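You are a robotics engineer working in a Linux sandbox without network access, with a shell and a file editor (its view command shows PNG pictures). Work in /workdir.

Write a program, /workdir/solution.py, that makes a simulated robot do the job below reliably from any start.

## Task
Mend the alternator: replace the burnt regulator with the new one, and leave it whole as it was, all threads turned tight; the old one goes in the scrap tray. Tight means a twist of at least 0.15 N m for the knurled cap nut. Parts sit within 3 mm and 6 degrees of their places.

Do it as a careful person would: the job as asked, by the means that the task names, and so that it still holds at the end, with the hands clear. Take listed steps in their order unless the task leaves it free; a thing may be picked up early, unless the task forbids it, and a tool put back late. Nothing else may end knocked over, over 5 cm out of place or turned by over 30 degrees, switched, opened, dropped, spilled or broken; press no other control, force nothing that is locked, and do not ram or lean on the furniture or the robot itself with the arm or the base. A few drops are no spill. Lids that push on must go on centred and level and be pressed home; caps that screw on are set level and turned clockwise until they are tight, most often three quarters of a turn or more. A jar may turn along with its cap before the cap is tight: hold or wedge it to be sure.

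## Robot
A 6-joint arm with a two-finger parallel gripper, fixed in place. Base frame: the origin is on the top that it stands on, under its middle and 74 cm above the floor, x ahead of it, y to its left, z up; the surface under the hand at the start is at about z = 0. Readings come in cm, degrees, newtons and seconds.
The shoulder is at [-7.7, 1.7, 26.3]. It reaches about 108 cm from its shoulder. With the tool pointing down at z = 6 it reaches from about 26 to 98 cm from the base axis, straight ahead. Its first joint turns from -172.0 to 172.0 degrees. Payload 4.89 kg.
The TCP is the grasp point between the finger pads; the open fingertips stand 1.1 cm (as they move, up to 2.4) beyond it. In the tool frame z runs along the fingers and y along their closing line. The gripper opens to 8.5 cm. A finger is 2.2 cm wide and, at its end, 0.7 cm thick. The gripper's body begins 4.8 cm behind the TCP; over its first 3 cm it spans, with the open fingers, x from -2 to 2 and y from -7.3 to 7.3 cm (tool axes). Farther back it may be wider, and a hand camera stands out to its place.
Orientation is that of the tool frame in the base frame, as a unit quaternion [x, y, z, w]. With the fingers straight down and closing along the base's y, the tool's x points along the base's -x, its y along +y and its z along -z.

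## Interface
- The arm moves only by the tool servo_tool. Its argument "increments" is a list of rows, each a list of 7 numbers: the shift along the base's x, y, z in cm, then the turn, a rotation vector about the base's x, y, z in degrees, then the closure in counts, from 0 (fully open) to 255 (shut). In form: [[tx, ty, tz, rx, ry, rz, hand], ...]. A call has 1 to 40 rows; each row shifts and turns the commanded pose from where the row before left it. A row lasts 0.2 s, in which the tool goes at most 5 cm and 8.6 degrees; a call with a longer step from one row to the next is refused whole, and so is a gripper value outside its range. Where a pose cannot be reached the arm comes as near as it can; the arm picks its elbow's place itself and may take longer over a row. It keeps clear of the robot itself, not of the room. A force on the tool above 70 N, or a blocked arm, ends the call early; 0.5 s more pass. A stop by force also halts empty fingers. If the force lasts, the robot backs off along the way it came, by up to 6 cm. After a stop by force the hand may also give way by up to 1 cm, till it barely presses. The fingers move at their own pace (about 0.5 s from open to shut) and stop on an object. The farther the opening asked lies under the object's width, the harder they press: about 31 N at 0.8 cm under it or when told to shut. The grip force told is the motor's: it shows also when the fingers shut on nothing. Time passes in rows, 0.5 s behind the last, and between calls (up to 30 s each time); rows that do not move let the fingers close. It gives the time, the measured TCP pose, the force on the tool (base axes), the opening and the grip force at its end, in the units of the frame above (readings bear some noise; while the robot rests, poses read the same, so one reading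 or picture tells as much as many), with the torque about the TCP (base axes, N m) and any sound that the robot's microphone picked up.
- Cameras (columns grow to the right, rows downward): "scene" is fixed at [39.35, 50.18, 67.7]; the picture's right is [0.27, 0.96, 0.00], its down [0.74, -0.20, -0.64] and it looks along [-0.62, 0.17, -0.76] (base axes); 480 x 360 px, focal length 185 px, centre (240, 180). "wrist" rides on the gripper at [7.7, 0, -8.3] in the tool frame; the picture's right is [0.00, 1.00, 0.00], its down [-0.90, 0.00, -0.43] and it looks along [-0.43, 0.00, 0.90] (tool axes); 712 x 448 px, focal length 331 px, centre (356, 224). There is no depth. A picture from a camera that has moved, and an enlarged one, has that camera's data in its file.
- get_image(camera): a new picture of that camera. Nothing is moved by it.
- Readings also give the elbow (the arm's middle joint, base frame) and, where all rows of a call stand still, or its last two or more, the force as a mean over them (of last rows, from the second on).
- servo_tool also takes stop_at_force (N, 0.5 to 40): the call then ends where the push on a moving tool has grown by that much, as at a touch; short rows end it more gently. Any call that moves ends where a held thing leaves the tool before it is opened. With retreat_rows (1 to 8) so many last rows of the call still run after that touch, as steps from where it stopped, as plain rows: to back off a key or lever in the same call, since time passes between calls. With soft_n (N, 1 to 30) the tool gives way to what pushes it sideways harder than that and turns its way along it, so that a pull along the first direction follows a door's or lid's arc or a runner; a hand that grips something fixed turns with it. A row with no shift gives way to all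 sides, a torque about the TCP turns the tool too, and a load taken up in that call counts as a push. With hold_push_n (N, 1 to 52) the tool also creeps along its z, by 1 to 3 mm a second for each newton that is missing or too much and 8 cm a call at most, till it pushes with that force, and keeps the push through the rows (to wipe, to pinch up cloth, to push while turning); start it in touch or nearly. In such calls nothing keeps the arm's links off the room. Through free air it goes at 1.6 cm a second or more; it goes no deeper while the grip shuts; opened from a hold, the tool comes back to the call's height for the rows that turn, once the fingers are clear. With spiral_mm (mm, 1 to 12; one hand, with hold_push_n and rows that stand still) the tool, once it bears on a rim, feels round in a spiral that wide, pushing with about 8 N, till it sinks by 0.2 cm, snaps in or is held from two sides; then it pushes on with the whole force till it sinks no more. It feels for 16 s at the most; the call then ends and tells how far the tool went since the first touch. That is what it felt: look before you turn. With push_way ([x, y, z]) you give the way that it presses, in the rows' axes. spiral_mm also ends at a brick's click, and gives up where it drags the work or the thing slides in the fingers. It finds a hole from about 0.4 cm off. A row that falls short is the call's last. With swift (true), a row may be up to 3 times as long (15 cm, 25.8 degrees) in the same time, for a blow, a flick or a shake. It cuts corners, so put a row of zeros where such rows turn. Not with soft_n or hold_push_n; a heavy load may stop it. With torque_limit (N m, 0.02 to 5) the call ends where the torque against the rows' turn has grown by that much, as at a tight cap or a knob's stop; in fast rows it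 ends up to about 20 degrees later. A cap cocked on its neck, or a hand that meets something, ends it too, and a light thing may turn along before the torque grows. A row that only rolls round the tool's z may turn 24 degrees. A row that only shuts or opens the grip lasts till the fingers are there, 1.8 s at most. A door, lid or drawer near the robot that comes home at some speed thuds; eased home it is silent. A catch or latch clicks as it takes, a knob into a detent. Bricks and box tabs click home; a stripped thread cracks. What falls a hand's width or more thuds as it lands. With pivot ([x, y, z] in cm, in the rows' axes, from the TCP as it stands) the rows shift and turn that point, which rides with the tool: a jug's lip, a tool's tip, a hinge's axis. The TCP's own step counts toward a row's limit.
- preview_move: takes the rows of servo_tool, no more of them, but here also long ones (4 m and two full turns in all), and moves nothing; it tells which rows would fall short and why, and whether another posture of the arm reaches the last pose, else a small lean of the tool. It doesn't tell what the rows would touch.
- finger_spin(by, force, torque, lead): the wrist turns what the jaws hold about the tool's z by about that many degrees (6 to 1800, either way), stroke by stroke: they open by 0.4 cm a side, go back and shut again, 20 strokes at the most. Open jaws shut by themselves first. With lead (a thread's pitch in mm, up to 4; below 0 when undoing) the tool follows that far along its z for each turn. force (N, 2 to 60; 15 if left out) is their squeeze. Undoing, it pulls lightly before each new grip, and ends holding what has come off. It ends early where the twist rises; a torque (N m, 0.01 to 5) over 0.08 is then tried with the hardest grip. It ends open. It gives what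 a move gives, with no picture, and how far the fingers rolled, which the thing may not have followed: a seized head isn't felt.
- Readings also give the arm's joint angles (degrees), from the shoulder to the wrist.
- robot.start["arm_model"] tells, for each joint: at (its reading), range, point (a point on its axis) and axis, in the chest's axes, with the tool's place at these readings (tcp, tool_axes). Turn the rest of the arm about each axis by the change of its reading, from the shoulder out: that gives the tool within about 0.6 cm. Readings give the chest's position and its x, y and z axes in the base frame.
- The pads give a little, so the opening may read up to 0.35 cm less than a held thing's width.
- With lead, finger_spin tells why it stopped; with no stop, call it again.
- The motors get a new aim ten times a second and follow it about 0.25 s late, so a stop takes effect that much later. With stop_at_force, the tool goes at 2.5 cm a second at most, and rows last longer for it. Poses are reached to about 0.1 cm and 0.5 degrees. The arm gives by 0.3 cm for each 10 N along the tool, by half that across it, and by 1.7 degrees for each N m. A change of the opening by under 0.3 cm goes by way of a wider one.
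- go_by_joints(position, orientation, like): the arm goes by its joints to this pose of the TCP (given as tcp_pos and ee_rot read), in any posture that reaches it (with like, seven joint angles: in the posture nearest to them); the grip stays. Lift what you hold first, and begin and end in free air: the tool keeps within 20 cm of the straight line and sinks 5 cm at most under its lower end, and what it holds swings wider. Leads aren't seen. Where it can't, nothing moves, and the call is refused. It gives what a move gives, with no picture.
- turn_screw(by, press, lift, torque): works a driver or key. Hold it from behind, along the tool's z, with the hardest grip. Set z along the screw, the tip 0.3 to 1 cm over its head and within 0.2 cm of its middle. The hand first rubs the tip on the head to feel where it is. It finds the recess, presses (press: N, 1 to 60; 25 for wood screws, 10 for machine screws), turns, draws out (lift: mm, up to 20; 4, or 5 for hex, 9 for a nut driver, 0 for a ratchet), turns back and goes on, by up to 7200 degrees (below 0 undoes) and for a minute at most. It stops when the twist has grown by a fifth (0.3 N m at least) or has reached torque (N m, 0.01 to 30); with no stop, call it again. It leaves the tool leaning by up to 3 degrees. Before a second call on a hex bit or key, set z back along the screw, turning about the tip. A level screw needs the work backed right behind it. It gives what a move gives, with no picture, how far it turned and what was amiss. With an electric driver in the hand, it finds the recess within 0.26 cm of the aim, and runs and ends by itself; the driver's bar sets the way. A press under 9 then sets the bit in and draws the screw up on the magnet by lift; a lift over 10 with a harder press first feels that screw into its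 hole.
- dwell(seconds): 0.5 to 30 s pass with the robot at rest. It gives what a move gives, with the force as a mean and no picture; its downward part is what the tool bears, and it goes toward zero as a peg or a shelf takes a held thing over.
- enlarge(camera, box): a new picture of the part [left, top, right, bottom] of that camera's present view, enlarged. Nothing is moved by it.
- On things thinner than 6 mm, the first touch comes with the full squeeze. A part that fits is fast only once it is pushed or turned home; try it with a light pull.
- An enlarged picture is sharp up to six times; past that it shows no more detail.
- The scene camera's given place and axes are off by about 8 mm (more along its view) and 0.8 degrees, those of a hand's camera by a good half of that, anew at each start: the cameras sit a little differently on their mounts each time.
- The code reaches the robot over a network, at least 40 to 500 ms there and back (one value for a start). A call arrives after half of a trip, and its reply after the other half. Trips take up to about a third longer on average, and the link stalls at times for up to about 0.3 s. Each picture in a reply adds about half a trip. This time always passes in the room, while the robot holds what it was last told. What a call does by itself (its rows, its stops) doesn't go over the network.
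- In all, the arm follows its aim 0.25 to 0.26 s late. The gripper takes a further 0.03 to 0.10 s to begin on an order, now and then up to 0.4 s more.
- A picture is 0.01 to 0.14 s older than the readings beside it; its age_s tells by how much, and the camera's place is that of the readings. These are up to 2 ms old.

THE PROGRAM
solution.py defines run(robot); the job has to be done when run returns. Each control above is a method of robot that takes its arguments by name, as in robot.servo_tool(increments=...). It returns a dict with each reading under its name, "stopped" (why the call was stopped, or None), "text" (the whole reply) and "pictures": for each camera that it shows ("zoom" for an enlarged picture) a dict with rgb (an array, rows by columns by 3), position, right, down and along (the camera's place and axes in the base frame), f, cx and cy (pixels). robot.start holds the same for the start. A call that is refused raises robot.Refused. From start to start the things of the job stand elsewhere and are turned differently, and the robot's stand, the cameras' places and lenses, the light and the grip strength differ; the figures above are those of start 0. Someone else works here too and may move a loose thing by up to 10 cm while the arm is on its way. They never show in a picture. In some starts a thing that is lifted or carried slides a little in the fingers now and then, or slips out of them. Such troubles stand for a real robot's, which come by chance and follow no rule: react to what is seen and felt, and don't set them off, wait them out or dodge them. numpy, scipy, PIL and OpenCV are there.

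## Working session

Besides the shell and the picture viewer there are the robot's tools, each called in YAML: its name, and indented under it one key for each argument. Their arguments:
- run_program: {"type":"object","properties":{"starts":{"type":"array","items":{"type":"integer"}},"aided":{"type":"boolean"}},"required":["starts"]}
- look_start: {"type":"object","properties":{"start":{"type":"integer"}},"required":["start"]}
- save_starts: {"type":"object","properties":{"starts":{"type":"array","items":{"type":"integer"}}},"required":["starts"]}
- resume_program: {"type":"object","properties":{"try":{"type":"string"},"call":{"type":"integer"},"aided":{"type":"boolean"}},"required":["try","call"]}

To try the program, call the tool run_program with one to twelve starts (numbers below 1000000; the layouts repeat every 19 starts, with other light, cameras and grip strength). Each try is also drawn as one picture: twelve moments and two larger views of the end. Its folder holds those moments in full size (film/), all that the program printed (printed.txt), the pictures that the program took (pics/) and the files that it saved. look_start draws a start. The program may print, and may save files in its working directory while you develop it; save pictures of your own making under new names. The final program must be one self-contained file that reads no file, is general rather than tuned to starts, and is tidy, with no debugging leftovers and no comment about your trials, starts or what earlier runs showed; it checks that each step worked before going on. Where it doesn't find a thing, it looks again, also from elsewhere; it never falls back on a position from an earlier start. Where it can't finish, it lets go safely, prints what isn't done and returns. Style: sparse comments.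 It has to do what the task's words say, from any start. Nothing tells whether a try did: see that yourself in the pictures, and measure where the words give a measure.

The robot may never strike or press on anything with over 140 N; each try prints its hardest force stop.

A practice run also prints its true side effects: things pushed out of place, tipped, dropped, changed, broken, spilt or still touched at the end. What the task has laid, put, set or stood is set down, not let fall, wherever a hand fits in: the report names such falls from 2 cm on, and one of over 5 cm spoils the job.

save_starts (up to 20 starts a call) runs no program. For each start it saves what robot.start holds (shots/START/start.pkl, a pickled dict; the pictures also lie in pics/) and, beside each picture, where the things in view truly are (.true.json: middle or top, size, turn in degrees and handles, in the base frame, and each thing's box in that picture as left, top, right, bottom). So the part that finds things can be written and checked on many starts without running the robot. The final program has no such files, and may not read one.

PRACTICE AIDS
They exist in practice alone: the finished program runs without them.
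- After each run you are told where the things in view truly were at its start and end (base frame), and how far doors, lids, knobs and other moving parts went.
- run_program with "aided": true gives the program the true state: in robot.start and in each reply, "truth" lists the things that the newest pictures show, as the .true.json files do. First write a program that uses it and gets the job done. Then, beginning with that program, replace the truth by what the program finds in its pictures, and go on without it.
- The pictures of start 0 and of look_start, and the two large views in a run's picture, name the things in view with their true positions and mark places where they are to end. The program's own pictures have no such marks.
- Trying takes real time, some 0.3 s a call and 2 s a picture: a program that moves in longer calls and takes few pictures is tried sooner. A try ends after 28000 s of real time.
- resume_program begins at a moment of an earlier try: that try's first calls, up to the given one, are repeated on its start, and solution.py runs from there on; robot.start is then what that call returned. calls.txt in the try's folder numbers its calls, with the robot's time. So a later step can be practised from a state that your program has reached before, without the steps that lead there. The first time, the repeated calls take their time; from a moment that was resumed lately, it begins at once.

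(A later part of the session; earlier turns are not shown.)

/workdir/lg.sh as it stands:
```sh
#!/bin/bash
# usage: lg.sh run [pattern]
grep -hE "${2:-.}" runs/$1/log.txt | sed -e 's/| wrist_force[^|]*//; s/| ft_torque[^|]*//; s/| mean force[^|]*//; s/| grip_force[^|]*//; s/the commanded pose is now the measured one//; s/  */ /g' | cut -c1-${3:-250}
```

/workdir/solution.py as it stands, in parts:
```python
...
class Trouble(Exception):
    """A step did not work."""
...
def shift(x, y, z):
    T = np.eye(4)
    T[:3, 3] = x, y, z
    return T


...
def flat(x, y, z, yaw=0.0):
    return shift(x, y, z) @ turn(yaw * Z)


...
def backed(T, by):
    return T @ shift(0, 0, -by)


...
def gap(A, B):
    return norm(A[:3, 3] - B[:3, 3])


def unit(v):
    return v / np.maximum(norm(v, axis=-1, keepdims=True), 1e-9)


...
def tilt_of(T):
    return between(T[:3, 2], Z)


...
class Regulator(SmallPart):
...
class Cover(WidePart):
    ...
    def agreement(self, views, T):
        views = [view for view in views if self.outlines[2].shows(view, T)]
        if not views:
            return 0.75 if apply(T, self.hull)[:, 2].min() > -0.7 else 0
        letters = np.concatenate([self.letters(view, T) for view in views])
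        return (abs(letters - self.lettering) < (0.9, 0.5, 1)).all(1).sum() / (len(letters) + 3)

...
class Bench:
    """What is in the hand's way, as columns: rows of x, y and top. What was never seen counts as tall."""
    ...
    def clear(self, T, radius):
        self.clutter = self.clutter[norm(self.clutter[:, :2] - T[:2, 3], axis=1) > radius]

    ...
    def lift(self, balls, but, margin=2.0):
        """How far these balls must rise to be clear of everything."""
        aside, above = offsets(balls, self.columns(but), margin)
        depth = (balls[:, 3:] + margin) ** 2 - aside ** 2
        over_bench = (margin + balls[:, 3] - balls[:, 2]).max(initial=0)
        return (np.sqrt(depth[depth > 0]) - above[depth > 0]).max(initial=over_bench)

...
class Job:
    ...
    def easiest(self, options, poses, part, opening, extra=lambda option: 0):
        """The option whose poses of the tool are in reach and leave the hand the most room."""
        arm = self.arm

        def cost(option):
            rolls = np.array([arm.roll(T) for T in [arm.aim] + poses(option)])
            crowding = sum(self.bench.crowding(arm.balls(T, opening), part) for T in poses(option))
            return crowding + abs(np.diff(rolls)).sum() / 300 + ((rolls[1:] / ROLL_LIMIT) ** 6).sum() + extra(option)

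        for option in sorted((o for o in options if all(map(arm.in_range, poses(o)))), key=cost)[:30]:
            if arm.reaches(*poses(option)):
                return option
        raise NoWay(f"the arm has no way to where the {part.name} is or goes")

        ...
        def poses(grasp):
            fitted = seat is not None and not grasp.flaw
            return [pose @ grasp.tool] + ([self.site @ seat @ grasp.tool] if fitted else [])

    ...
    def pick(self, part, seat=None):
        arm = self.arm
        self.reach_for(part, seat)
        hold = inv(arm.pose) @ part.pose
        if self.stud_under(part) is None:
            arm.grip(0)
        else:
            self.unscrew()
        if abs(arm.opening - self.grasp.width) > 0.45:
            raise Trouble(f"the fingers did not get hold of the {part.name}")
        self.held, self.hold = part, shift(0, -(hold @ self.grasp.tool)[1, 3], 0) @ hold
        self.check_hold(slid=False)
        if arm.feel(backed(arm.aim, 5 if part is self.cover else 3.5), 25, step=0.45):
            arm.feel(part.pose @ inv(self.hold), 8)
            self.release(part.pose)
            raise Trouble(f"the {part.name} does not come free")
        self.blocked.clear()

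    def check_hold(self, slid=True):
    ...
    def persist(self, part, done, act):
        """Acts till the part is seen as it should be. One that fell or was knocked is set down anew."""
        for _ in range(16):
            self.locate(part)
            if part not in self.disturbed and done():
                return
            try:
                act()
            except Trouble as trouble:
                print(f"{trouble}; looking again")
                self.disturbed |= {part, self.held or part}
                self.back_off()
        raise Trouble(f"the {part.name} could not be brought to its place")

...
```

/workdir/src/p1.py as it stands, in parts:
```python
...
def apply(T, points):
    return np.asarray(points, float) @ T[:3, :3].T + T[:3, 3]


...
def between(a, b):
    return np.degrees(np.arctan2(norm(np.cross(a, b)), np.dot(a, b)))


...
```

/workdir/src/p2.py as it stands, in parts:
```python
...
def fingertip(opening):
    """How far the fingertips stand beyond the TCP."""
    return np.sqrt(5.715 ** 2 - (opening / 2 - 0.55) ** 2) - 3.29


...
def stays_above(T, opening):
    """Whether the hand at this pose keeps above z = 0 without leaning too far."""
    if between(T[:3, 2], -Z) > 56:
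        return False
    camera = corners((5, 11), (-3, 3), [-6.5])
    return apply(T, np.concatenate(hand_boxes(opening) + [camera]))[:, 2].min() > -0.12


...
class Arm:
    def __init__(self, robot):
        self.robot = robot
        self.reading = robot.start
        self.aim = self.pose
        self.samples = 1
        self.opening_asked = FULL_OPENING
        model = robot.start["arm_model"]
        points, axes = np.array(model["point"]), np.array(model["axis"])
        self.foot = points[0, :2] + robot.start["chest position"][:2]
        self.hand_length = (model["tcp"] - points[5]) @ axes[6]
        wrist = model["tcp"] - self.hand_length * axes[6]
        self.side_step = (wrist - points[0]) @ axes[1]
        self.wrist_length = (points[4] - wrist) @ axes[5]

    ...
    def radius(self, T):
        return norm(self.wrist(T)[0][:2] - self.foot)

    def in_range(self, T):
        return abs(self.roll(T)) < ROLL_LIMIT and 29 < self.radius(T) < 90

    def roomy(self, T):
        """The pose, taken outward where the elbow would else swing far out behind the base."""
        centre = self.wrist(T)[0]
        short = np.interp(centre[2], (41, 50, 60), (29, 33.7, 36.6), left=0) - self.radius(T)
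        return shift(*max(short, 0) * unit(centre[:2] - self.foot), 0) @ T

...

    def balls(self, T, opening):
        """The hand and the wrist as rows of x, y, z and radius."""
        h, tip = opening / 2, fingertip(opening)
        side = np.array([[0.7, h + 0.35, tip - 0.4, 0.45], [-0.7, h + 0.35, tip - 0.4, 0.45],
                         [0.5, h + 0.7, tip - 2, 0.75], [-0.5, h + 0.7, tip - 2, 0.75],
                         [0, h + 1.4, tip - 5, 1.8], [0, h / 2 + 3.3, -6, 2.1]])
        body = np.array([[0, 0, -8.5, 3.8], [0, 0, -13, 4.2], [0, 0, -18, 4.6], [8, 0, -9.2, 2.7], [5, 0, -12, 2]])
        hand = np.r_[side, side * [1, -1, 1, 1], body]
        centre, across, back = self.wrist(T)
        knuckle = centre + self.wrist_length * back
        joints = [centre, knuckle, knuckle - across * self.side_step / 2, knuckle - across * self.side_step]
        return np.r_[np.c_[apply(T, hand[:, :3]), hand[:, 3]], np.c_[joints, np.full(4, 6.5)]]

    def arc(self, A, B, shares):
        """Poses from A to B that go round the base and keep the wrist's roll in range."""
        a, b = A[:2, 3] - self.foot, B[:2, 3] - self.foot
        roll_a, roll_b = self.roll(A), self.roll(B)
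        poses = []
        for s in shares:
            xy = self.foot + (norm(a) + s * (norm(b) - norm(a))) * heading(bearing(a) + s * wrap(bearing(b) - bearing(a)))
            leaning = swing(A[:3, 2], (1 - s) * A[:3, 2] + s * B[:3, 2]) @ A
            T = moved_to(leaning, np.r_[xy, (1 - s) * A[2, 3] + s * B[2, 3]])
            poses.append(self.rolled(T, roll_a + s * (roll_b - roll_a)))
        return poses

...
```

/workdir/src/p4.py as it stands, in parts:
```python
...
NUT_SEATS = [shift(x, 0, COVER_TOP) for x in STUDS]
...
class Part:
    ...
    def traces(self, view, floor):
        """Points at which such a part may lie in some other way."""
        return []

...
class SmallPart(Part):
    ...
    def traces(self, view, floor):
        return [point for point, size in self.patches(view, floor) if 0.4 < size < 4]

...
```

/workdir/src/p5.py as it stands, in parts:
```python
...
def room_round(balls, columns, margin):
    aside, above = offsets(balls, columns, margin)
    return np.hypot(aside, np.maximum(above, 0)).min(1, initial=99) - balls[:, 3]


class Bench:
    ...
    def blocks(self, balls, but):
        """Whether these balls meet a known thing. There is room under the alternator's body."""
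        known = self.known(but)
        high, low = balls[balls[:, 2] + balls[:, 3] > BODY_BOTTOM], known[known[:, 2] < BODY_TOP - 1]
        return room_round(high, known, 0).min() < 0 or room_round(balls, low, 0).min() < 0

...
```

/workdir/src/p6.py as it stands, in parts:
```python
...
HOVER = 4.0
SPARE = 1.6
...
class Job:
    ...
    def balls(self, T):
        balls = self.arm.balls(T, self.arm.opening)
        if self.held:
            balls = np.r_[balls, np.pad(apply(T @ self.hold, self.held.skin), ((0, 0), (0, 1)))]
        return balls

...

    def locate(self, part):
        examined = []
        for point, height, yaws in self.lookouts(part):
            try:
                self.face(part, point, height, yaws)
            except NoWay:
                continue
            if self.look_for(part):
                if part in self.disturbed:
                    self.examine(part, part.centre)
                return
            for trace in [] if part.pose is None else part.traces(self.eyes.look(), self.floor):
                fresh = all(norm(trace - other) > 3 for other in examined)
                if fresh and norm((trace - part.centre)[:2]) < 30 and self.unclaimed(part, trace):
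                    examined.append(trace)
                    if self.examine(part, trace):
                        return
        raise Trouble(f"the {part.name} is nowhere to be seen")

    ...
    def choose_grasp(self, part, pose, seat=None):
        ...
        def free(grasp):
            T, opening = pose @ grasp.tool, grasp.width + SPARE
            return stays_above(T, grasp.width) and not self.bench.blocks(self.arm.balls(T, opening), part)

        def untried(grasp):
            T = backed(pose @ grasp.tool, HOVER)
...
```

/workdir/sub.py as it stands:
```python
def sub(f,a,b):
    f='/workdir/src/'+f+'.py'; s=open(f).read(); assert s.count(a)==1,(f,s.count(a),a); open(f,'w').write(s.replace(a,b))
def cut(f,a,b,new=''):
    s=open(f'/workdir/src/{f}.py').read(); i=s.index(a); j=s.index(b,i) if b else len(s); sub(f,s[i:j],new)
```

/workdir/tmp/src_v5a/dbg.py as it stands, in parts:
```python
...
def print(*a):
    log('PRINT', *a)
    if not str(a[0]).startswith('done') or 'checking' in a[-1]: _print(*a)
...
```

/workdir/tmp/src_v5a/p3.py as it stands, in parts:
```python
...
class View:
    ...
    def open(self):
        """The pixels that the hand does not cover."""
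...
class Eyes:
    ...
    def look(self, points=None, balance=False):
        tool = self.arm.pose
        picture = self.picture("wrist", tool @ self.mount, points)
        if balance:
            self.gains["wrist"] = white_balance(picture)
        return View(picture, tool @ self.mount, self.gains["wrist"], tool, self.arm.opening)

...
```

View /workdir/runs/027_start1004/film.png

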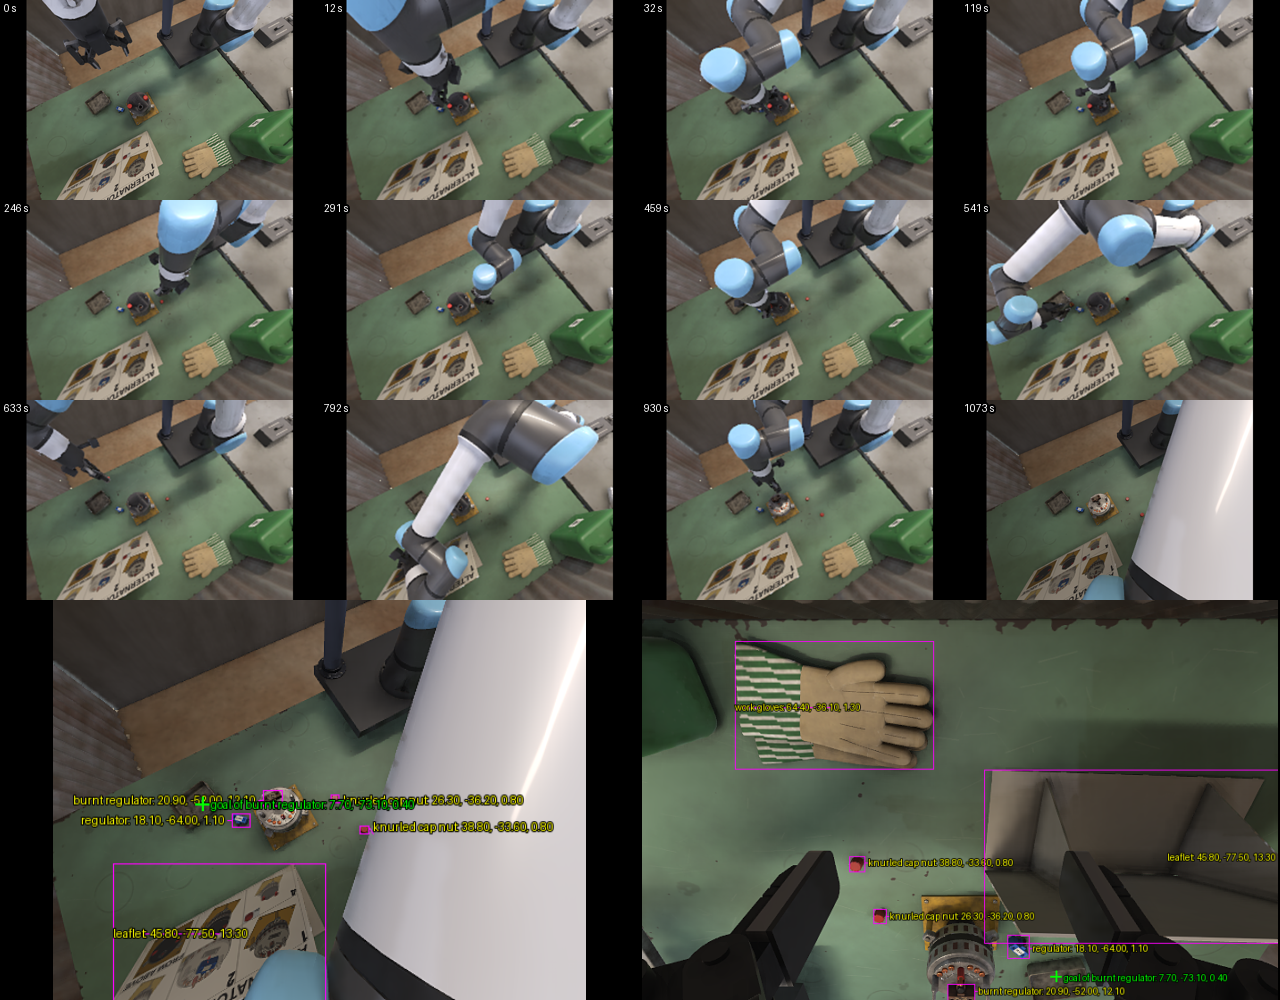

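```bash
cd /workdir && cat > t16.py <<'E'
import pickle,glob,sys
exec(''.join(open(f'/workdir/src/p{i}.py').read() for i in range(1,7)))
np.set_printoptions(precision=1,suppress=True)
run='runs/027_start1004'
site,cols=pickle.load(open(run+'/bench.pkl','rb'))
class R: start=pickle.load(open('shots/4/start.pkl','rb'))
arm=Arm(R)
for f in sorted(glob.glob(run+'/v*.pkl')):
    d=pickle.load(open(f,'rb'))
    if 560<d['time']<900:
        T=d['tool']; b=arm.balls(T,2)[-4:]
        print(f[-8:],d['time'],T[:3,3],'lean',round(between(T[:3,2],-Z)),'joints in site',apply(inv(site),b[:,:3]).round(0).tolist(), room_round(b,cols,5))
E
python3 t16.py; for s in 1002 1011 1018; do echo == $s; ./lg.sh 027_start$s 'INJECT|examine|stopped:' 260 | tail -7; done
```

```text
v034.pkl 562.3 [ 12.4 -65.3   8.2] lean 0 joints in site [[13.0, -11.0, 32.0], [3.0, -10.0, 32.0], [3.0, -17.0, 32.0], [2.0, -23.0, 32.0]] [14.9 12.5 10.5  4.1]
v035.pkl 566.3 [ 11.4 -67.4   8.2] lean 0 joints in site [[15.0, -12.0, 32.0], [5.0, -11.0, 32.0], [5.0, -18.0, 32.0], [4.0, -24.0, 32.0]] [15.9 13.   9.6  3.5]
v036.pkl 583.3 [ 16.7 -66.9   5.8] lean 36 joints in site [[15.0, 8.0, 25.0], [5.0, 6.0, 26.0], [6.0, -1.0, 26.0], [7.0, -7.0, 26.0]] [-1.   1.3  4.3  6.3]
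v037.pkl 589.0 [ 14.2 -67.    2.6] lean 36 joints in site [[15.0, 5.0, 22.0], [5.0, 4.0, 23.0], [6.0, -3.0, 23.0], [7.0, -10.0, 23.0]] [1.6 1.2 1.2 4.5]
v038.pkl 838.8 [ 40.  -39.6   5.7] lean 54 joints in site [[7.0, 11.0, 20.0], [0.0, 10.0, 28.0], [2.0, 3.0, 28.0], [4.0, -3.0, 28.0]] [-4.3 -0.2  4.6  5.6]
v039.pkl 855.2 [ 40.6 -40.7   7.8] lean 0 joints in site [[-11.0, 17.0, 32.0], [-20.0, 13.0, 32.0], [-17.0, 7.0, 32.0], [-15.0, 1.0, 32.0]] [16.7 19.  14.9 12.3]
v040.pkl 863.3 [ 41.  -32.9   4.7] lean 54 joints in site [[-38.0, 22.0, 19.0], [-43.0, 15.0, 14.0], [-38.0, 11.0, 14.0], [-33.0, 7.0, 14.0]] [4.5 4.9 7.1 7.4]
v041.pkl 868.2 [ 40.  -36.    2.4] lean 54 joints in site [[-35.0, 21.0, 17.0], [-41.0, 15.0, 11.0], [-36.0, 10.0, 11.0], [-31.0, 6.0, 11.0]] [7.5 7.3 7.7 8.5]
v042.pkl 880.0 [ 37.7 -33.4   6.2] lean 36 joints in site [[-22.0, 0.0, 26.0], [-32.0, -1.0, 23.0], [-31.0, -8.0, 23.0], [-30.0, -14.0, 23.0]] [14.7  5.1  4.3  3.8]
v043.pkl 892.5 [ 41.8 -33.3   7.4] lean 0 joints in site [[-19.0, 18.0, 32.0], [-27.0, 13.0, 32.0], [-24.0, 7.0, 32.0], [-20.0, 2.0, 32.0]] [28.2 30.7 28.6 27.1]
v044.pkl 898.6 [ 24.  -52.5  26.4] lean 0 joints in site [[1.0, 0.0, 51.0], [-9.0, -0.0, 51.0], [-9.0, -7.0, 51.0], [-8.0, -14.0, 51.0]] [27.8 28.6 29.2 30.9]
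== 1002
1074.1 INJECTED DROP new regulator tool at [ 20.4 -14.2 18. ]
1120.8 v93 examine new regulator [29.7 -8.3 1.1] True [28.56 -8.51 0.9 ] r[67.2 72.4 72.4] c [29.65 -8.43 0.9 ] [0.0, 0.96, 0.87, 0.54, 0.52, 0.8, 0.88, 0.3] T[29.7 -8.38 1.2 ] y94 t90
1248.8 INJECTED DROP cover tool at [ 6. -5. 23.5]
1295.4 v110 examine cover [ 3.9 -7.2 1.6] False [ 3.87 -7.23 0. ] r[ 0. 0. -44.9] c [ 3.87 -7.23 1.55] [0.04, 0.16, 0.12, 0.08, 0.09, 0.15, 0.1, 0.17] T[ 7.41 -41.62 -72. ] y102 t164
1330.7 v116 examine cover [21.6 7.1 1.6] False [ 3.87 -7.23 0. ] r[ 0. 0. -44.9] c [ 3.87 -7.23 1.55] [0.0, 0.21, 0.19, 0.21, 0.22, 0.26, 0.32, 0.27] T[ 7.41 -41.62 -72. ] y102 t164
1431.5 v149 examine cover [-7.6 -1.1 1.6] False [ 3.87 -7.23 0. ] r[ 0. 0. -44.9] c [ 3.87 -7.23 1.55] [0.1, 0.12, 0.12, 0.23, 0.15, 0.15, 0.14, 0.13] T[ 7.41 -41.62 -72. ] y102 t164
1481.8 PRINT stopped: the cover is nowhere to be seen
== 1011
 773.4 v69 examine new regulator [ 0. -2.9 12.1] True [ 0.04 -2.93 11. ] r[-0. 0. 0.4] c [ 0.04 -2.93 12.1 ] [0.98, 0.98, 0.89, 0.43, 0.39, 0.81, 0.97, 0.44] T[ 0.01 -2.62 12.1 ] y1 t0
 826.9 INJECTED DROP cover tool at [ 1.5 0.4 23.4]
 852.2 v82 examine cover [ 1.5 -2.6 12.6] False [ 1.54 -2.59 11. ] r[ 0. 0. -0.3] c [ 1.54 -2.59 12.55] [0.23, 0.31, 0.32, 0.3, 0.29, 0.34, 0.28, 0.29] T[16.29 -9.45 2. ] y92 t164
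 869.1 v85 examine cover [ 15.5 -10.2 1.6] True [15.53 -9.51 4.53] r[116.3 120.2 18. ] c [15.98 -9.49 3.05] [0.0, 0.51, 0.84, 0.62, 0.82, 0.46, 0.84, 0.64] T[16.29 -9.45 2. ] y92 t164
 989.1 v95 examine cover [ -3.5 -19.7 5.5] False [ -4.25 -18.35 5.49] r[ -29.5 110.5 -110.5] c [ -3.47 -19.7 5.49] [0.05, 0.22, 0.15, 0.21, 0.21, 0.25, 0.19, 0.17] T[ 0.06 -30.52 1.8 ] y-158 t157
1011.1 v101 examine cover [ 0.2 -31. 1.6] False [ -4.25 -18.35 5.49] r[ -29.5 110.5 -110.5] c [ -3.47 -19.7 5.49] [0.0, 0.73, 0.87, 0.73, 0.86, 0.75, 0.87, 0.48] T[ 0.06 -30.52 1.8 ] y-158 t157
1071.3 PRINT stopped: the cover is nowhere to be seen
== 1018
 731.5 v62 examine cover [-3.9 5.6 1.6] False [-2.48 -5.2 11. ] r[ 0. 0. -0.1] c [-2.48 -5.2 12.55] [0.32, 0.25, 0.23, 0.2, 0.18, 0.18, 0.17, 0.16] T[-6.77 0.73 10.5 ] y-95 t60
 771.3 v71 examine cover [-0.3 7.5 1.6] False [-2.48 -5.2 11. ] r[ 0. 0. -0.1] c [-2.48 -5.2 12.55] [0.0, 0.21, 0.16, 0.18, 0.17, 0.17, 0.16, 0.19] T[-6.97 -0.46 10.6 ] y-86 t58
 808.7 v77 examine cover [-8.6 9.3 1.6] False [-2.48 -5.2 11. ] r[ 0. 0. -0.1] c [-2.48 -5.2 12.55] [0.0, 0.18, 0.19, 0.2, 0.19, 0.2, 0.19, 0.14] T[-6.97 -0.46 10.6 ] y-86 t58
 837.6 v83 examine cover [-4.3 1.4 1.6] False [-2.48 -5.2 11. ] r[ 0. 0. -0.1] c [-2.48 -5.2 12.55] [0.28, 0.33, 0.32, 0.3, 0.31, 0.22, 0.26, 0.19] T[-6.97 -0.46 10.6 ] y-86 t58
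 882.1 v98 examine cover [-23.6 8.5 1.6] False [-2.48 -5.2 11. ] r[ 0. 0. -0.1] c [-2.48 -5.2 12.55] [0.0, 0.03, 0.02, 0.09, 0.02, 0.04, 0.07, 0.05] T[-6.97 -0.46 10.6 ] y-86 t58
 920.9 v107 examine cover [-7.8 -1.2 1.6] False [-2.48 -5.2 11. ] r[ 0. 0. -0.1] c [-2.48 -5.2 12.55] [0.28, 0.21, 0.21, 0.34, 0.48, 0.22, 0.19, 0.32] T[-6.97 -0.46 10.6 ] y-86 t58
 937.5 PRINT stopped: the cover is nowhere to be seen
```

```bash
cd /workdir && for d in runs/*; do if [ -f $d/log.txt ] && ! grep -q INJECT $d/log.txt; then n=$(grep -c 'slipped out' $d/log.txt); [ $n -gt 0 ] && echo "$d $n" && grep -B6 'slipped out' $d/log.txt | grep -E 'hold|left the tool' | cut -c1-200; fi; done; ls runs | cut -c1-3 | uniq -c | tr '\n' ' '
```

```text
runs/023_start20 3
 449.9 v21 hold cap nut [0.09 0.02 0.04] r[-0.  -0.2  0. ] w 2.14 [0.98] at [ 4.23 -0.14 15.37] r[  1.   -0.1 179.3]
 458.8 v22 hold cap nut [0.08 0.01 0.04] r[-0.  -0.2  0. ] w 2.14 [0.99, 0.97] at [14.98 -5.45  3.52] r[  0.    0.  135.2]
 606.1 v45 hold new regulator [-0.06  0.01 -0.04] r[-0.2 -0.  -0.1] w 4.4 [0.93] at [14.15  3.41  0.  ] r[ -0.1  -0.  -18. ]
 611.4    > servo_tool {} tcp_pos: [42.03, 23.95, 19.56] | wrist_force: [0.0, -0.3, 0.3] | ft_torque: [-0.01, -0.01, -0.01] | gripper_width: 0.01 | grip_force: 22.3 | heard: thud | stopped in row 10: 
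 706.9 v64 hold new regulator [0.03 0.   0.09] r[-0.4  0.   0.2] w 4.42 [0.95, 0.96] at [19.66  3.4   3.58] r[ -0.2   0.3 -75.1]
 728.8 v67 hold new regulator [-0.04  0.01 -0.15] r[0.  0.2 0.1] w 4.4 [0.94] at [19.71  3.48  0.01] r[ -0.    0.  -75.1]
 731.1    > servo_tool {} tcp_pos: [49.42, 37.99, 14.78] | wrist_force: [-1.0, -0.8, -0.3] | ft_torque: [0.01, -0.04, 0.03] | gripper_width: 0.0 | grip_force: 20.8 | stopped in row 9: the held thing l
      1 002       1 003       1 004       1 005       1 006       1 007       1 008       1 009       6 010       1 011       3 012       4 013       2 014       3 015       3 016       3 017       4 018       4 019       1 020       2 021       4 022      12 023      10 024       1 025      12 027       4 028 
```

```bash
cd /workdir && cp -r src tmp/src_v5b && cat > e1.py <<'E'
from sub import *
sub('p2' if 'def roomy' in open('src/p2.py').read() else 'p1', "(41, 50, 60), (29, 33.7, 36.6), left=0)", "(40, 48, 52, 60), (30, 35, 37.3, 39.5), left=0)")
sub('p2', '''        self.foot = points[0, :2] + robot.start["chest position"][:2]
''', '''        self.shoulder = points[0] + robot.start["chest position"]
        self.foot = self.shoulder[:2]
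        self.link_length = norm(points[4] - points[3])
''')
cut('p2', '    def balls(self, T, opening):', '    def arc(', '''    def joints(self, T):
        """The wrist and the forearm, whose touch the force sensor does not feel, as rows of x, y, z and radius."""
        centre, across, back = self.wrist(T)
        knuckle = centre + self.wrist_length * back
        end = knuckle - across * self.side_step
        half = (end - self.shoulder) / 2
        elbow = end - half + np.cross(unit(half), across) * np.sqrt(max(self.link_length ** 2 - half @ half, 0))
        wrist, forearm = [centre, *np.linspace(knuckle, end, 3)], np.linspace(end, elbow, 6)[1:4]
        return np.r_[np.c_[wrist, np.full(4, 6.5)], np.c_[forearm, np.full(3, 4.5)]]

    def balls(self, T, opening):
        """The hand, the wrist and the forearm as rows of x, y, z and radius."""
        h, tip = opening / 2, fingertip(opening)
        side = np.array([[0.7, h + 0.35, tip - 0.4, 0.45], [-0.7, h + 0.35, tip - 0.4, 0.45],
                         [0.5, h + 0.7, tip - 2, 0.75], [-0.5, h + 0.7, tip - 2, 0.75],
                         [0, h + 1.4, tip - 5, 1.8], [0, h / 2 + 3.3, -6, 2.1]])
        body = np.array([[0, 0, -8.5, 3.8], [0, 0, -13, 4.2], [0, 0, -18, 4.6], [8, 0, -9.2, 2.7], [5, 0, -12, 2]])
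        hand = np.r_[side, side * [1, -1, 1, 1], body]
        return np.r_[np.c_[apply(T, hand[:, :3]), hand[:, 3]], self.joints(T)]

''')
sub('p6', '''        for option in sorted((o for o in options if all(map(arm.in_range, poses(o)))), key=cost)[:30]:
''', '''        def safe(T):
            return arm.in_range(T) and (tilt_of(T) > 170 or self.bench.lift(arm.joints(T), part, margin=1) <= 0)

        for option in sorted((o for o in options if all(map(safe, poses(o)))), key=cost)[:30]:
''')
sub('p6', '''            raise Trouble(f"the {part.name} does not come free")
        self.blocked.clear()
''', '''            raise Trouble(f"the {part.name} does not come free")
''')
sub('p6', '''set down anew."""
        for _ in range(16):
''', '''set down anew."""
        self.blocked.clear()
        for _ in range(16):
''')
sub('p4', ".min() > -0.7 else 0", ".min() > -1.2 else 0")
E
python3 e1.py && python3 build.py && python3 - <<'E'
import pickle,glob
exec(open('/workdir/solution.py').read())
np.set_printoptions(precision=1,suppress=True)
for s in (0,4,7,11):
    class R: start=pickle.load(open(f'/workdir/shots/{s}/start.pkl','rb'))
    arm=Arm(R); j=arm.joints(arm.pose)
    print(j[3,:3]+5*(j[4,:3]-j[3,:3]), R.start['elbow'], j[3,:3], np.array(R.start['arm_model']['point'][4])+R.start['chest position'])
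E
./lg.sh 027_start1007 'PRINT|INJECT|pinch|> servo' 200 | head -50
```

```text
1602 lines
[ 5.2 -6.5 64.9] [4.48, -6.35, 68.63] [10.1 32.3 67.2] [ 9.4 32.4 67.2]
[ 4.5  5.4 65.1] [5.39, 5.39, 68.45] [ 15.2 -32.3  65.3] [ 15.9 -32.1  65.3]
[ 5.2  7.4 64.8] [6.3, 7.13, 68.28] [  9.3 -31.4  61. ] [ 10.  -31.3  61. ]
[11.1 -5.7 64.8] [11.92, -5.48, 67.94] [ 37.3 -34.6  61.2] [ 37.8 -34.1  61.2]
 37.9 PRINT done: finding the things
 231.2 INJECTED DROP cap nut tool at [-10.5 -2. 21.6]
 231.2 > servo_tool {} tcp_pos: [23.41, 41.47, 24.08] | gripper_width: 0.0 
 236.6 PRINT a part slipped out of the fingers; looking again
 260.9 pinch flaw 25.0 up [0.87 0.5 0. ] lean 36
 309.1 pinch flaw 4.4 up [0. 0. 1.] lean 54
 325.7 PRINT the fingers met something on their way to the cap nut; looking again
 348.8 pinch flaw 21.8 up [1. 0. 0.] lean 0
 381.6 pinch flaw 4.4 up [0. 0. 1.] lean 54
 396.3 PRINT the arm was stopped on its way; looking again
 420.0 pinch flaw 21.8 up [1. 0. 0.] lean 0
 451.6 pinch flaw 4.4 up [0. 0. 1.] lean 54
 468.8 PRINT the fingers met something on their way to the cap nut; looking again
 492.3 pinch flaw 21.8 up [1. 0. 0.] lean 0
 525.1 pinch flaw 4.4 up [0. 0. 1.] lean 54
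 541.8 PRINT the fingers met something on their way to the cap nut; looking again
 565.5 pinch flaw 21.8 up [1. 0. 0.] lean 0
 597.5 pinch flaw 4.4 up [0. 0. 1.] lean 54
 610.0 PRINT the arm was stopped on its way; looking again
 633.0 pinch flaw 21.8 up [1. 0. 0.] lean 0
 665.5 pinch flaw 4.4 up [0. 0. 1.] lean 54
 681.5 PRINT the arm was stopped on its way; looking again
 705.4 pinch flaw 21.8 up [1. 0. 0.] lean 0
 735.7 pinch flaw 4.4 up [0. 0. 1.] lean 54
 750.2 PRINT the arm was stopped on its way; looking again
 771.9 pinch flaw 21.8 up [1. 0. 0.] lean 0
 797.4 PRINT stopped: the cap nut could not be brought to its place
```

```bash
cd /workdir && ./lg.sh 027_start1007 '.' 210 | awk '$1>280 && $1<470' | grep -v preview; cat > t16.py <<'E'
import pickle,glob,sys
exec(''.join(open(f'/workdir/src/p{i}.py').read() for i in range(1,7)))
np.set_printoptions(precision=1,suppress=True,linewidth=200)
run='runs/027_start1007'
site,cols=pickle.load(open(run+'/bench.pkl','rb'))
class R: start=pickle.load(open('shots/0/start.pkl','rb'))
arm=Arm(R)
ims=[]
for f in sorted(glob.glob(run+'/v*.pkl')):
    d=pickle.load(open(f,'rb'))
    if 280<d['time']<480 and between(d['tool'][:3,2],-Z)>40:
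        T=d['tool']; b=arm.balls(T,3.8)
        print(f[-8:],d['time'],T[:3,3],'lean',round(between(T[:3,2],-Z)),T[:3,2],T[:3,0], room_round(b,cols,5), b[:,2]-b[:,3])
        ims.append(cv2.resize(cv2.imdecode(d['pic']['rgb'],1)[...,::-1],(534,336)))
cv2.imwrite('tmp/a.png',np.hstack(ims[:3]))
E
python3 t16.py
```

```text
 282.1 v22 hold cap nut [-0.02 0.01 0.03] r[0.3 0.2 0. ] w 2.22 [1.0, 1.0] at [-16.16 -3.46 4.55] r[ -81.1 -80.4 -110.6] T[-15.77 -2.71 4.4 ] y150 t90
 287.1 lower left 0.20 off [ 0.21 0.04 -0.04] r[-0.1 -0.2 -0.2] F [0.3, -0.2, 0.7] touch True
 296.1 v23 sight cap nut False [-16.16 -3.47 1.06] r[ -80.8 -80.8 -110.4] [0.31, 0.49] T[-16.57 -2.41 1.1 ] y149 t88
 296.1 v24 sight cap nut False [-16.16 -3.47 1.06] r[ -80.8 -80.8 -110.4] [0.36, 0.52] T[-16.57 -2.41 1.1 ] y149 t88
 309.1 v28 examine cap nut [-16.6 -2.5 0.8] True [-16.93 -3.08 1.06] r[-90.5 -52.6 -90.5] c [-16.54 -2.38 1.06] [0.96, 0.96, 0.76, 0.44, 0.36, 0.35, 0.37, 0.5] T[-16.57 -2.41 1.1 ] y149 t88
 309.1 pinch flaw 4.4 up [0. 0. 1.] lean 54
 322.9 v29 sight cap nut True [-16.97 -3.11 1.06] r[-90.3 -52.8 -90.3] [0.82] T[-16.57 -2.41 1.1 ] y149 t88
 325.7 PRINT the fingers met something on their way to the cap nut; looking again
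 334.7 v30 sight cap nut True [-16.95 -3.03 1.06] r[-90.3 -52.8 -90.3] [0.98] T[-16.57 -2.41 1.1 ] y149 t88
 348.8 v33 examine cap nut [-16.6 -2.3 1.1] True [-16.96 -3.07 1.06] r[-90.5 -52.6 -90.5] c [-16.56 -2.38 1.06] [0.95, 0.94, 0.78, 0.39, 0.49, 0.61, 0.57, 0.53] T[-16.57 -2.41 1.1 ] y149 t88
 348.8 pinch flaw 21.8 up [1. 0. 0.] lean 0
 357.6 v34 sight cap nut True [-16.93 -3.07 1.06] r[-89.8 -53.3 -89.8] [0.87] T[-16.57 -2.41 1.1 ] y149 t88
 364.1 v35 hold cap nut [-0.13 -0.01 -0.07] r[0. 0.1 0.3] w 2.21 [0.95] at [-17.15 -3.24 1.06] r[-89.9 -53.2 -89.9] T[-16.67 -2.51 1.2 ] y148 t88
 370.3 v36 hold cap nut [-0.04 -0.01 -0.2 ] r[0. 0.5 0.3] w 2.21 [0.91, 1.0] at [-16.21 -3.43 4.69] r[-90.5 -52.2 -91. ] T[-15.77 -2.71 4.7 ] y147 t88
 375.8 lower left 0.03 off [ 0.03 -0.01 -0.04] r[-0.1 -0.3 -0.2] F [0.0, 0.2, 0.2] touch True
 381.6 v37 sight cap nut True [-16.2 -3.45 1.06] r[-91.4 -51.7 -91.4] [0.93] T[-15.77 -2.81 1.1 ] y149 t90
 381.6 pinch flaw 4.4 up [0. 0. 1.] lean 54
 396.3 PRINT the arm was stopped on its way; looking again
 405.3 v38 sight cap nut True [-16.16 -3.43 1.06] r[-91.4 -51.7 -91.4] [1.0] T[-15.77 -2.81 1.1 ] y149 t90
 420.0 v41 examine cap nut [-15.7 -2.7 1.1] True [-16.16 -3.47 1.06] r[-91.6 -51.5 -91.6] c [-15.74 -2.79 1.06] [0.98, 0.98, 0.81, 0.61, 0.55, 0.47, 0.4, 0.35] T[-15.77 -2.81 1.1 ] y149 t90
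 420.0 pinch flaw 21.8 up [1. 0. 0.] lean 0
 429.1 v42 sight cap nut True [-16.2 -3.47 1.06] r[-91.4 -51.7 -91.4] [0.99] T[-15.77 -2.81 1.1 ] y149 t90
 433.9 v43 hold cap nut [-0.08 -0.01 0.08] r[-0.1 -0.1 -0.2] w 2.2 [1.0] at [-16.24 -3.53 1.03] r[-91.4 -51.7 -91.4] T[-15.77 -2.81 1.2 ] y149 t90
 440.1 v44 hold cap nut [-0.06 -0.01 0.08] r[-0.1 -0.1 -0.2] w 2.2 [1.0, 1.0] at [-16.1 -3.51 4.62] r[-90.8 -52.3 -90.8] T[-15.67 -2.71 4.7 ] y150 t90
 445.6 lower left -0.08 off [-0.08 -0.05 0.03] r[-0.2 0.1 -0.1] F [-0.5, 0.1, 0.0] touch True
 451.6 v45 sight cap nut True [-16.72 -3.05 1.06] r[-90.9 -52.3 -90.9] [0.94, 0.54] T[-16.27 -2.41 1.1 ] y150 t90
 451.6 pinch flaw 4.4 up [0. 0. 1.] lean 54
 465.3 v46 sight cap nut True [-16.7 -3.08 1.06] r[-91. -52.2 -91. ] [0.99] T[-16.27 -2.41 1.1 ] y150 t90
 468.8 PRINT the fingers met something on their way to the cap nut; looking again
v022.pkl 282.1 [25.8 35.3  5.9] lean 54 [-0.7  0.4 -0.6] [-0.5  0.3  0.8] [38.9 38.3 37.9 37.5 35.4 33.9 35.8 35.2 34.2 33.8 30.7 27.9 27.8 24.8 21.6 31.8 29.7 16.2 15.8  9.1  2.4  6.  10.8 17. ] [ 4.9  3.8  5.4  4.6  5.7  7.3  4.9  3.8  5.4  4.6  5.7  7.3  7.1  9.3 11.9 15.1 15.  13.6 20.4 20.4 20.4 29.3 36.3 43.2]
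v029.pkl 322.9 [19.5 37.9  4.8] lean 54 [ 0.7 -0.4 -0.6] [ 0.5 -0.3  0.8] [ 9.8  9.   9.3  8.8  7.7  8.1  6.3  5.4  5.4  5.   1.9  0.4  3.1  4.6  6.2  5.8  6.1  8.4 14.9 11.2  8.8 17.3 24.5 31.9] [ 3.8  2.7  4.3  3.5  4.6  6.2  3.8  2.7  4.3  3.5  4.6  6.2  6.   8.3 10.8 14.  13.9 12.6 16.4 16.4 16.4 25.6 32.9 40.1]
v046.pkl 465.3 [19.5 38.1  4.8] lean 54 [ 0.7 -0.4 -0.6] [ 0.5 -0.3  0.8] [ 9.5  8.8  9.   8.6  7.5  7.8  6.1  5.2  5.2  4.7  1.6  0.2  2.9  4.4  6.1  5.5  5.9  8.3 14.7 10.9  8.4 17.1 24.3 31.7] [ 3.9  2.7  4.3  3.5  4.6  6.3  3.9  2.7  4.3  3.5  4.6  6.3  6.   8.3 10.8 14.  13.9 12.6 16.4 16.4 16.4 25.7 32.9 40.1]
```

View /workdir/runs/027_start1007/film.png

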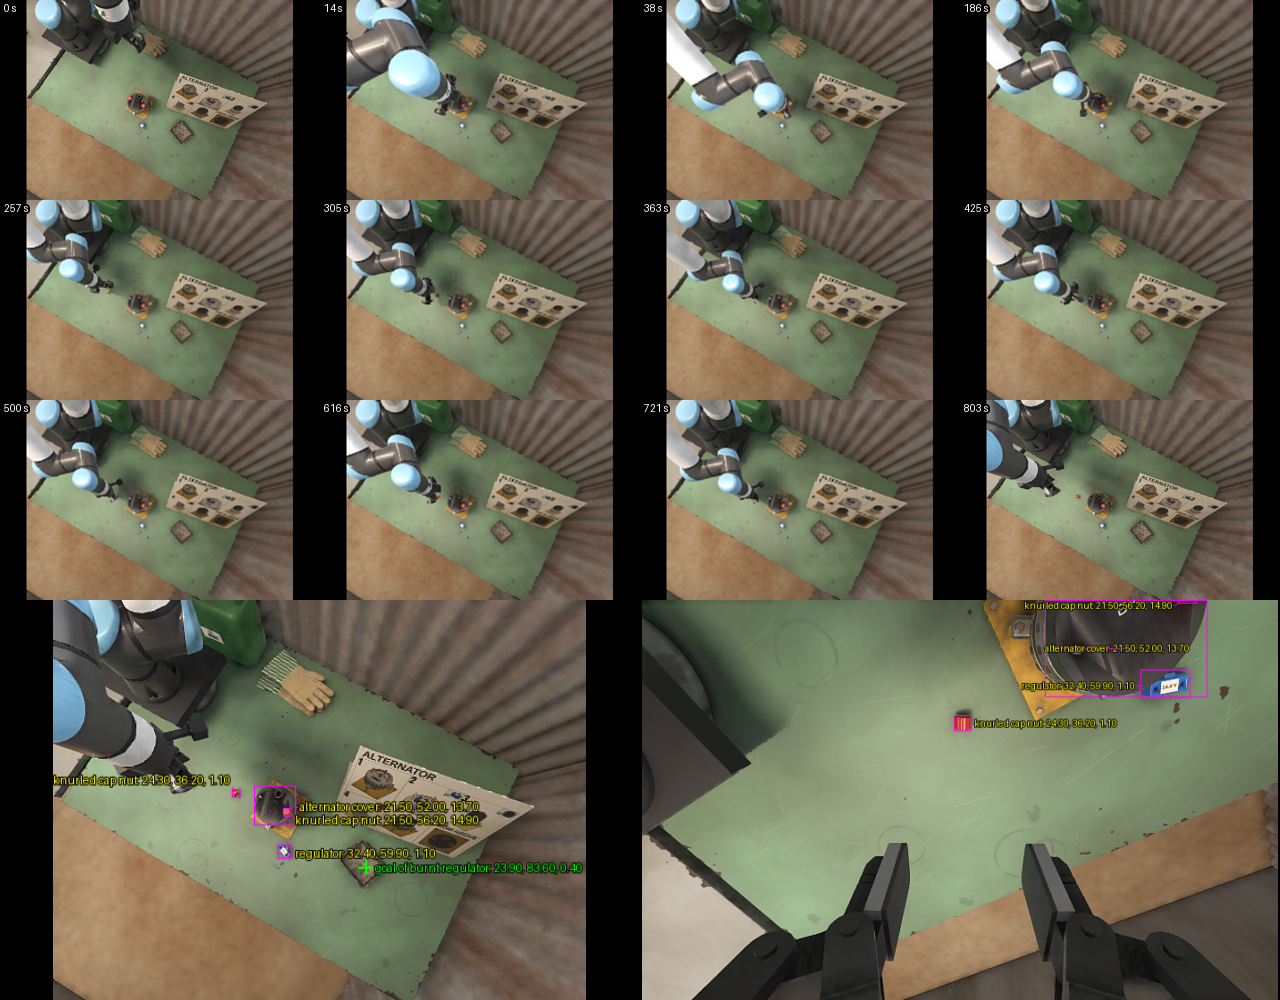

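```bash
cd /workdir && ls shots/0 shots/0/pics; python3 - <<'E'
import json,glob
t=json.load(open(glob.glob('/workdir/shots/4/pics/*scene*.true.json')[0]))
print(json.dumps(t)[:1800])
E
```

```text
shots/0:
pics
start.pkl

shots/0/pics:
000_scene.json
000_scene.png
000_scene.true.json
000_wrist.json
000_wrist.png
000_wrist.true.json
{"time_s": 0.0, "things": [{"name": "regulator", "centre": [26.7, -65.2, 1.1], "size": [4.4, 2.4, 2.2], "yaw": -154.0, "tilt": 0, "foot_top_z": [0.0, 2.2], "box": [268, 141, 280, 155]}, {"name": "alternator cover", "centre": [23.5, -52.0, 13.7], "size": [11.0, 11.0, 5.3], "yaw": -90.0, "tilt": 0, "foot_top_z": [11.0, 16.3], "box": [219, 136, 256, 174]}, {"name": "knurled cap nut", "centre": [23.5, -47.8, 14.9], "size": [2.2, 2.2, 1.6], "yaw": -90.0, "tilt": 0, "foot_top_z": [14.1, 15.7], "box": [219, 151, 227, 160]}, {"name": "knurled cap nut", "centre": [23.5, -56.2, 14.9], "size": [2.2, 2.2, 1.6], "yaw": -90.0, "tilt": 0, "foot_top_z": [14.1, 15.7], "box": [248, 146, 256, 155]}, {"name": "alt scrap", "top": [13.6, -81.2, 0.4], "size": [11.4, 9.4], "yaw": -78.0}]}
```

```bash
cd /workdir && cat > t17.py <<'E'
import json,glob,pickle
src=open('/workdir/solution.py').read()
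for variant in (0,1):
    exec(src.replace('h / 2 + 3.3','h / 4 + 4.5') if variant else src)
    out=[]
    for s in list(range(19))+list(range(1000,1019)):
        th=[]
        for f in glob.glob(f'/workdir/shots/{s}/pics/*.true.json'): th+=json.load(open(f))['things']
        reg=[t for t in th if t['name']=='regulator']; cov=[t for t in th if 'cover' in t['name']]
        if not reg or not cov: out.append('-'); continue
        class R: start=pickle.load(open(f'/workdir/shots/{s}/start.pkl','rb'))
        arm=Arm(R); site=flat(*cov[0]['centre'][:2],0,cov[0]['yaw'])
        new=Regulator('n','blue',False); P=flat(*reg[0]['centre'][:2],0,reg[0]['yaw'])@shift(0,-0.27,0)
        b=Bench(site,[],[])
        r=[room_round(arm.balls(backed(P@g.tool,d),6),b.alternator,5).min() for g in new.grasps for d in (0,4)]
        out.append('%d: d%.1f %.1f'%(s,gap(P,site),max(min(r[:2]),min(r[2:]))))
    print(' | '.join(out))
E
python3 t17.py
```

```text
0: d13.6 1.6 | 1: d14.6 1.8 | 2: d18.0 5.6 | 3: d14.6 2.9 | 4: d13.3 3.0 | 5: d26.8 10.9 | 6: d14.2 2.0 | 7: d17.7 5.6 | 8: d14.3 1.8 | 9: d15.1 4.4 | 10: d25.3 9.4 | 11: d15.9 5.3 | 12: d16.3 5.4 | 13: d15.2 4.4 | 14: d28.7 12.3 | 15: d15.8 5.0 | 16: d12.9 1.1 | 17: d16.4 3.5 | 18: d24.3 8.9 | 1000: d16.3 5.4 | 1001: d15.2 4.4 | 1002: d28.7 12.3 | 1003: d15.8 5.0 | 1004: d12.9 1.1 | 1005: d16.3 3.4 | 1006: d24.3 8.9 | 1007: d13.6 1.6 | 1008: d14.6 1.8 | 1009: d18.0 5.6 | 1010: d14.6 2.9 | 1011: d13.3 3.0 | 1012: d26.8 10.9 | 1013: d14.2 2.0 | 1014: d17.7 5.6 | 1015: d14.3 1.8 | 1016: d15.1 4.4 | 1017: d25.3 9.4 | 1018: d15.9 5.3
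0: d13.6 1.6 | 1: d14.6 1.6 | 2: d18.0 5.6 | 3: d14.6 2.8 | 4: d13.3 3.0 | 5: d26.8 10.9 | 6: d14.2 2.0 | 7: d17.7 5.2 | 8: d14.3 1.4 | 9: d15.1 4.4 | 10: d25.3 9.4 | 11: d15.9 5.3 | 12: d16.3 5.4 | 13: d15.2 4.4 | 14: d28.7 12.3 | 15: d15.8 5.0 | 16: d12.9 0.7 | 17: d16.4 3.5 | 18: d24.3 8.9 | 1000: d16.3 5.4 | 1001: d15.2 4.4 | 1002: d28.7 12.3 | 1003: d15.8 5.0 | 1004: d12.9 0.7 | 1005: d16.3 3.4 | 1006: d24.3 8.9 | 1007: d13.6 1.6 | 1008: d14.6 1.6 | 1009: d18.0 5.6 | 1010: d14.6 2.8 | 1011: d13.3 3.0 | 1012: d26.8 10.9 | 1013: d14.2 2.0 | 1014: d17.7 5.2 | 1015: d14.3 1.4 | 1016: d15.1 4.4 | 1017: d25.3 9.4 | 1018: d15.9 5.3
```

```bash
cd /workdir && cat > e2.py <<'E'
from sub import *
sub('p2','h / 2 + 3.3','h / 4 + 4.5')
sub('p6','''            T, opening = pose @ grasp.tool, grasp.width + SPARE
            return stays_above(T, grasp.width) and not self.bench.blocks(self.arm.balls(T, opening), part)
''','''            T, opening = pose @ grasp.tool, grasp.width + SPARE
            return stays_above(T, grasp.width) and not any(self.bench.blocks(self.arm.balls(P, opening), part)
                                                           for P in (T, backed(T, HOVER)))
''')
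sub('p6','''    def locate(self, part):
''','''    def traces(self, part):
        """Where a part may have fallen. The cover can catch on a stud."""
        studs = [apply(self.site @ seat, -3 * Z) for seat in NUT_SEATS if part is self.cover]
        return [] if part.pose is None else part.traces(self.eyes.look(), self.floor) + studs

    def locate(self, part):
''')
sub('p6','''in [] if part.pose is None else part.traces(self.eyes.look(), self.floor):''','''in self.traces(part):''')
E
python3 e2.py; cat src/x1.py src/x2.py; ./lg.sh 027_start1018 'INJECT|PRINT|hold' 200 | tail -8; grep -nE ' (6[5-9][0-9]|70[0-9])\.[0-9] s' runs/027_start1018/calls.txt | head -40
```

```text
def run(robot):
    rb=_Robot(robot); j=Job(rb); arm=j.arm
    j.find_things()
    def around(part,name):
        p=part.centre.copy(); p[2]=1
        j.face(part,p,30); j.eyes.look()
        ts=[t for t in D['truth'] if t['name']==name and t['centre'][2]<13 and all(o is part or o.colour!=part.colour or norm(o.centre-t['centre'])>1 for o in j.parts)]
        if not ts:
            j.eyes.scene(); ts=[t for t in D['truth'] if t['name']==name and t['centre'][2]<13 and all(o is part or o.colour!=part.colour or norm(o.centre-t['centre'])>1 for o in j.parts)]
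        if not ts: print(name,'lost'); return False
        t=ts[0]; c=np.array(t['centre']); print(name,'moved %.1f'%norm((c-p)[:2]),'z',c[2],'tilt',t['tilt'],'v',D['n']+1)
        part.pose=flat(*c[:2],0)
        if t['tilt']<3: return True
        for yaw in (0,90,180,270):
            try:
                j.face(part,c,11+part.radius,[yaw,yaw+20,yaw-20]); j.eyes.look(c+corners(*[(-part.radius-1,part.radius+1)]*3))
            except Trouble as e: print(e)
        return False
    def drop(part,name,n):
        for k in range(n):
            try:
                j.locate(part); j.pick(part)
                spots=[s for s in j.bench.free_spots(part,arm.aim[:3,3]) if norm(s[:2]-arm.foot)>39]
                j.carry([flat(*spots[0],y) for y in range(0,360,30)],[17,8,12,17][k%4])
                part.pose=arm.pose@j.hold; j.held=None; arm.grip(part.width+1.5); rb.dwell(seconds=3)
                if not around(part,name): return
            except Trouble as e:
                print(e); j.back_off()
    drop(j.new,'regulator',6)
    for nut in j.nuts:
        if nut is j.nuts[1]:
            j.locate(nut); j.reach_for(nut); arm.grip(0); out=[]
            for i in range(16):
                arm.send([arm.aim@turn(1.0*Z)]); r=[rb.dwell(seconds=0.5) for _ in range(3)]
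                out.append('%.1f:%.2f'%(r[0]['joint angles'][6],np.mean([q['ft_torque'][2] for q in r])))
            print(*out); j.eyes.look(); print(_true(nut)); arm.grip(3.8); arm.move(raised(arm.aim,3))
        drop(nut,'knurled cap nut',4)
    drop(j.cover,'alternator cover',4)
    drop(j.old,'burnt regulator',6)

def run(robot):
    rb=_Robot(robot); j=Job(rb); arm=j.arm
    j.find_things()
    def yaw(nut):
        D['truth']=robot.enlarge(camera='wrist',box=[236,170,476,370])['truth']; return (_true(nut) or ['y?'])[0].split('y')[1].split()[0]
    def curve(nut,sign,limits,rate=2,n=20):
        out=[]
        for L in limits:
            arm.grip(3.2); arm.move(arm.rolled(arm.aim,0)); arm.grip(0); q0=arm.reading['joint angles'][6]
            r=robot.servo_tool(increments=[[0,0,0,0,0,-sign*rate,255]]*n,torque_limit=L); arm.reading=r; arm.aim=moved_to(arm.pose,arm.aim[:3,3])
            out.append('L%.2f:%s rolled%.0f T%.2f yaw%s%s |'%(L,'stop' if r['stopped'] else 'free',r['joint angles'][6]-q0,r['ft_torque'][2],yaw(nut),r.get('heard') or ''))
            if not r['stopped']: break
        print(sign,*out)
    a,b=j.nuts
    j.locate(a); j.reach_for(a)
    curve(a,-1,(0.05,0.08,0.12,0.16,0.2,0.25,0.3,0.4,0.6),n=12)
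    curve(a,1,(0.05,0.08,0.12,0.16,0.2,0.25,0.3,0.35,0.4,0.5,0.6))
    curve(a,-1,(0.05,0.08,0.12,0.16,0.2,0.25,0.3,0.4,0.6),n=12)
    arm.grip(3.8); arm.move(raised(arm.aim,3))
    j.locate(b); j.reach_for(b)
    arm.spin(by=-90,force=40); print('undone',yaw(b))
    for t in (0.16,0.25,0.3,0.4,0.6):
        print(t,arm.spin(by=360,lead=1.0,force=40,torque=t),arm.reading['fingers rolled'],yaw(b),arm.reading.get('heard'))
    curve(b,-1,(0.05,0.08,0.12,0.16,0.2,0.25,0.3,0.4,0.6),n=12)
 542.1 PRINT a part slipped out of the fingers; looking again
 598.7 v36 hold cap nut [ 0.02 -0. 0.06] r[-0.1 0. 0.2] w 2.17 [0.98] at [ 9.47 -6.35 -0. ] r[-0. -0. -1.4] T[ 9.52 -6.39 0.8 ] y133 t0
 604.6 v37 hold cap nut [0.02 0. 0.06] r[-0.1 0. 0.2] w 2.17 [0.98, 0.98] at [ 13.82 -11.6 3.53] r[ 0. -0.1 29.8] T[ 13.81 -11.6 4.3 ] y164 t0
 616.7 PRINT done: taking off the cap nuts
 644.1 v44 hold cover [ 0.01 0.01 -0.01] r[-0. -0.1 0.4] w 2.42 [0.75] at [ 0.06 -0.06 11.02] r[-0. 0. -0.1] T[ 0.03 -0.08 13.7 ] y0 t0
 649.2 INJECTED DROP cover tool at [-2.4 -2.1 23.2]
 654.5 PRINT a part slipped out of the fingers; looking again
 937.5 PRINT stopped: the cover is nowhere to be seen
225:225 650.9 s servo_tool
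226:226 652.5 s dwell
227:227 653.4 s servo_tool
228:228 654.5 s servo_tool
229:229 655.6 s servo_tool
230:230 657.4 s servo_tool
231:231 657.6 s preview_move
232:232 659.3 s servo_tool
233:233 660.8 s servo_tool
234:234 661.0 s enlarge
235:235 661.4 s get_image
236:236 661.8 s get_image
237:237 663.2 s servo_tool
238:238 663.4 s preview_move
239:239 665.5 s servo_tool
240:240 666.4 s servo_tool
241:241 666.6 s enlarge
242:242 666.9 s preview_move
243:243 671.4 s servo_tool
244:244 671.6 s enlarge
245:245 671.9 s preview_move
246:246 675.6 s servo_tool
247:247 675.7 s enlarge
248:248 679.8 s servo_tool
249:249 680.0 s preview_move
250:250 682.1 s servo_tool
251:251 684.4 s servo_tool
252:252 684.5 s enlarge
253:253 684.8 s preview_move
254:254 686.7 s servo_tool
255:255 691.4 s servo_tool
256:256 691.6 s enlarge
257:257 691.9 s preview_move
258:258 695.6 s servo_tool
259:259 695.8 s enlarge
260:260 699.1 s preview_move
261:261 700.8 s servo_tool
262:262 703.7 s servo_tool
263:263 704.6 s servo_tool
264:264 704.8 s enlarge
```

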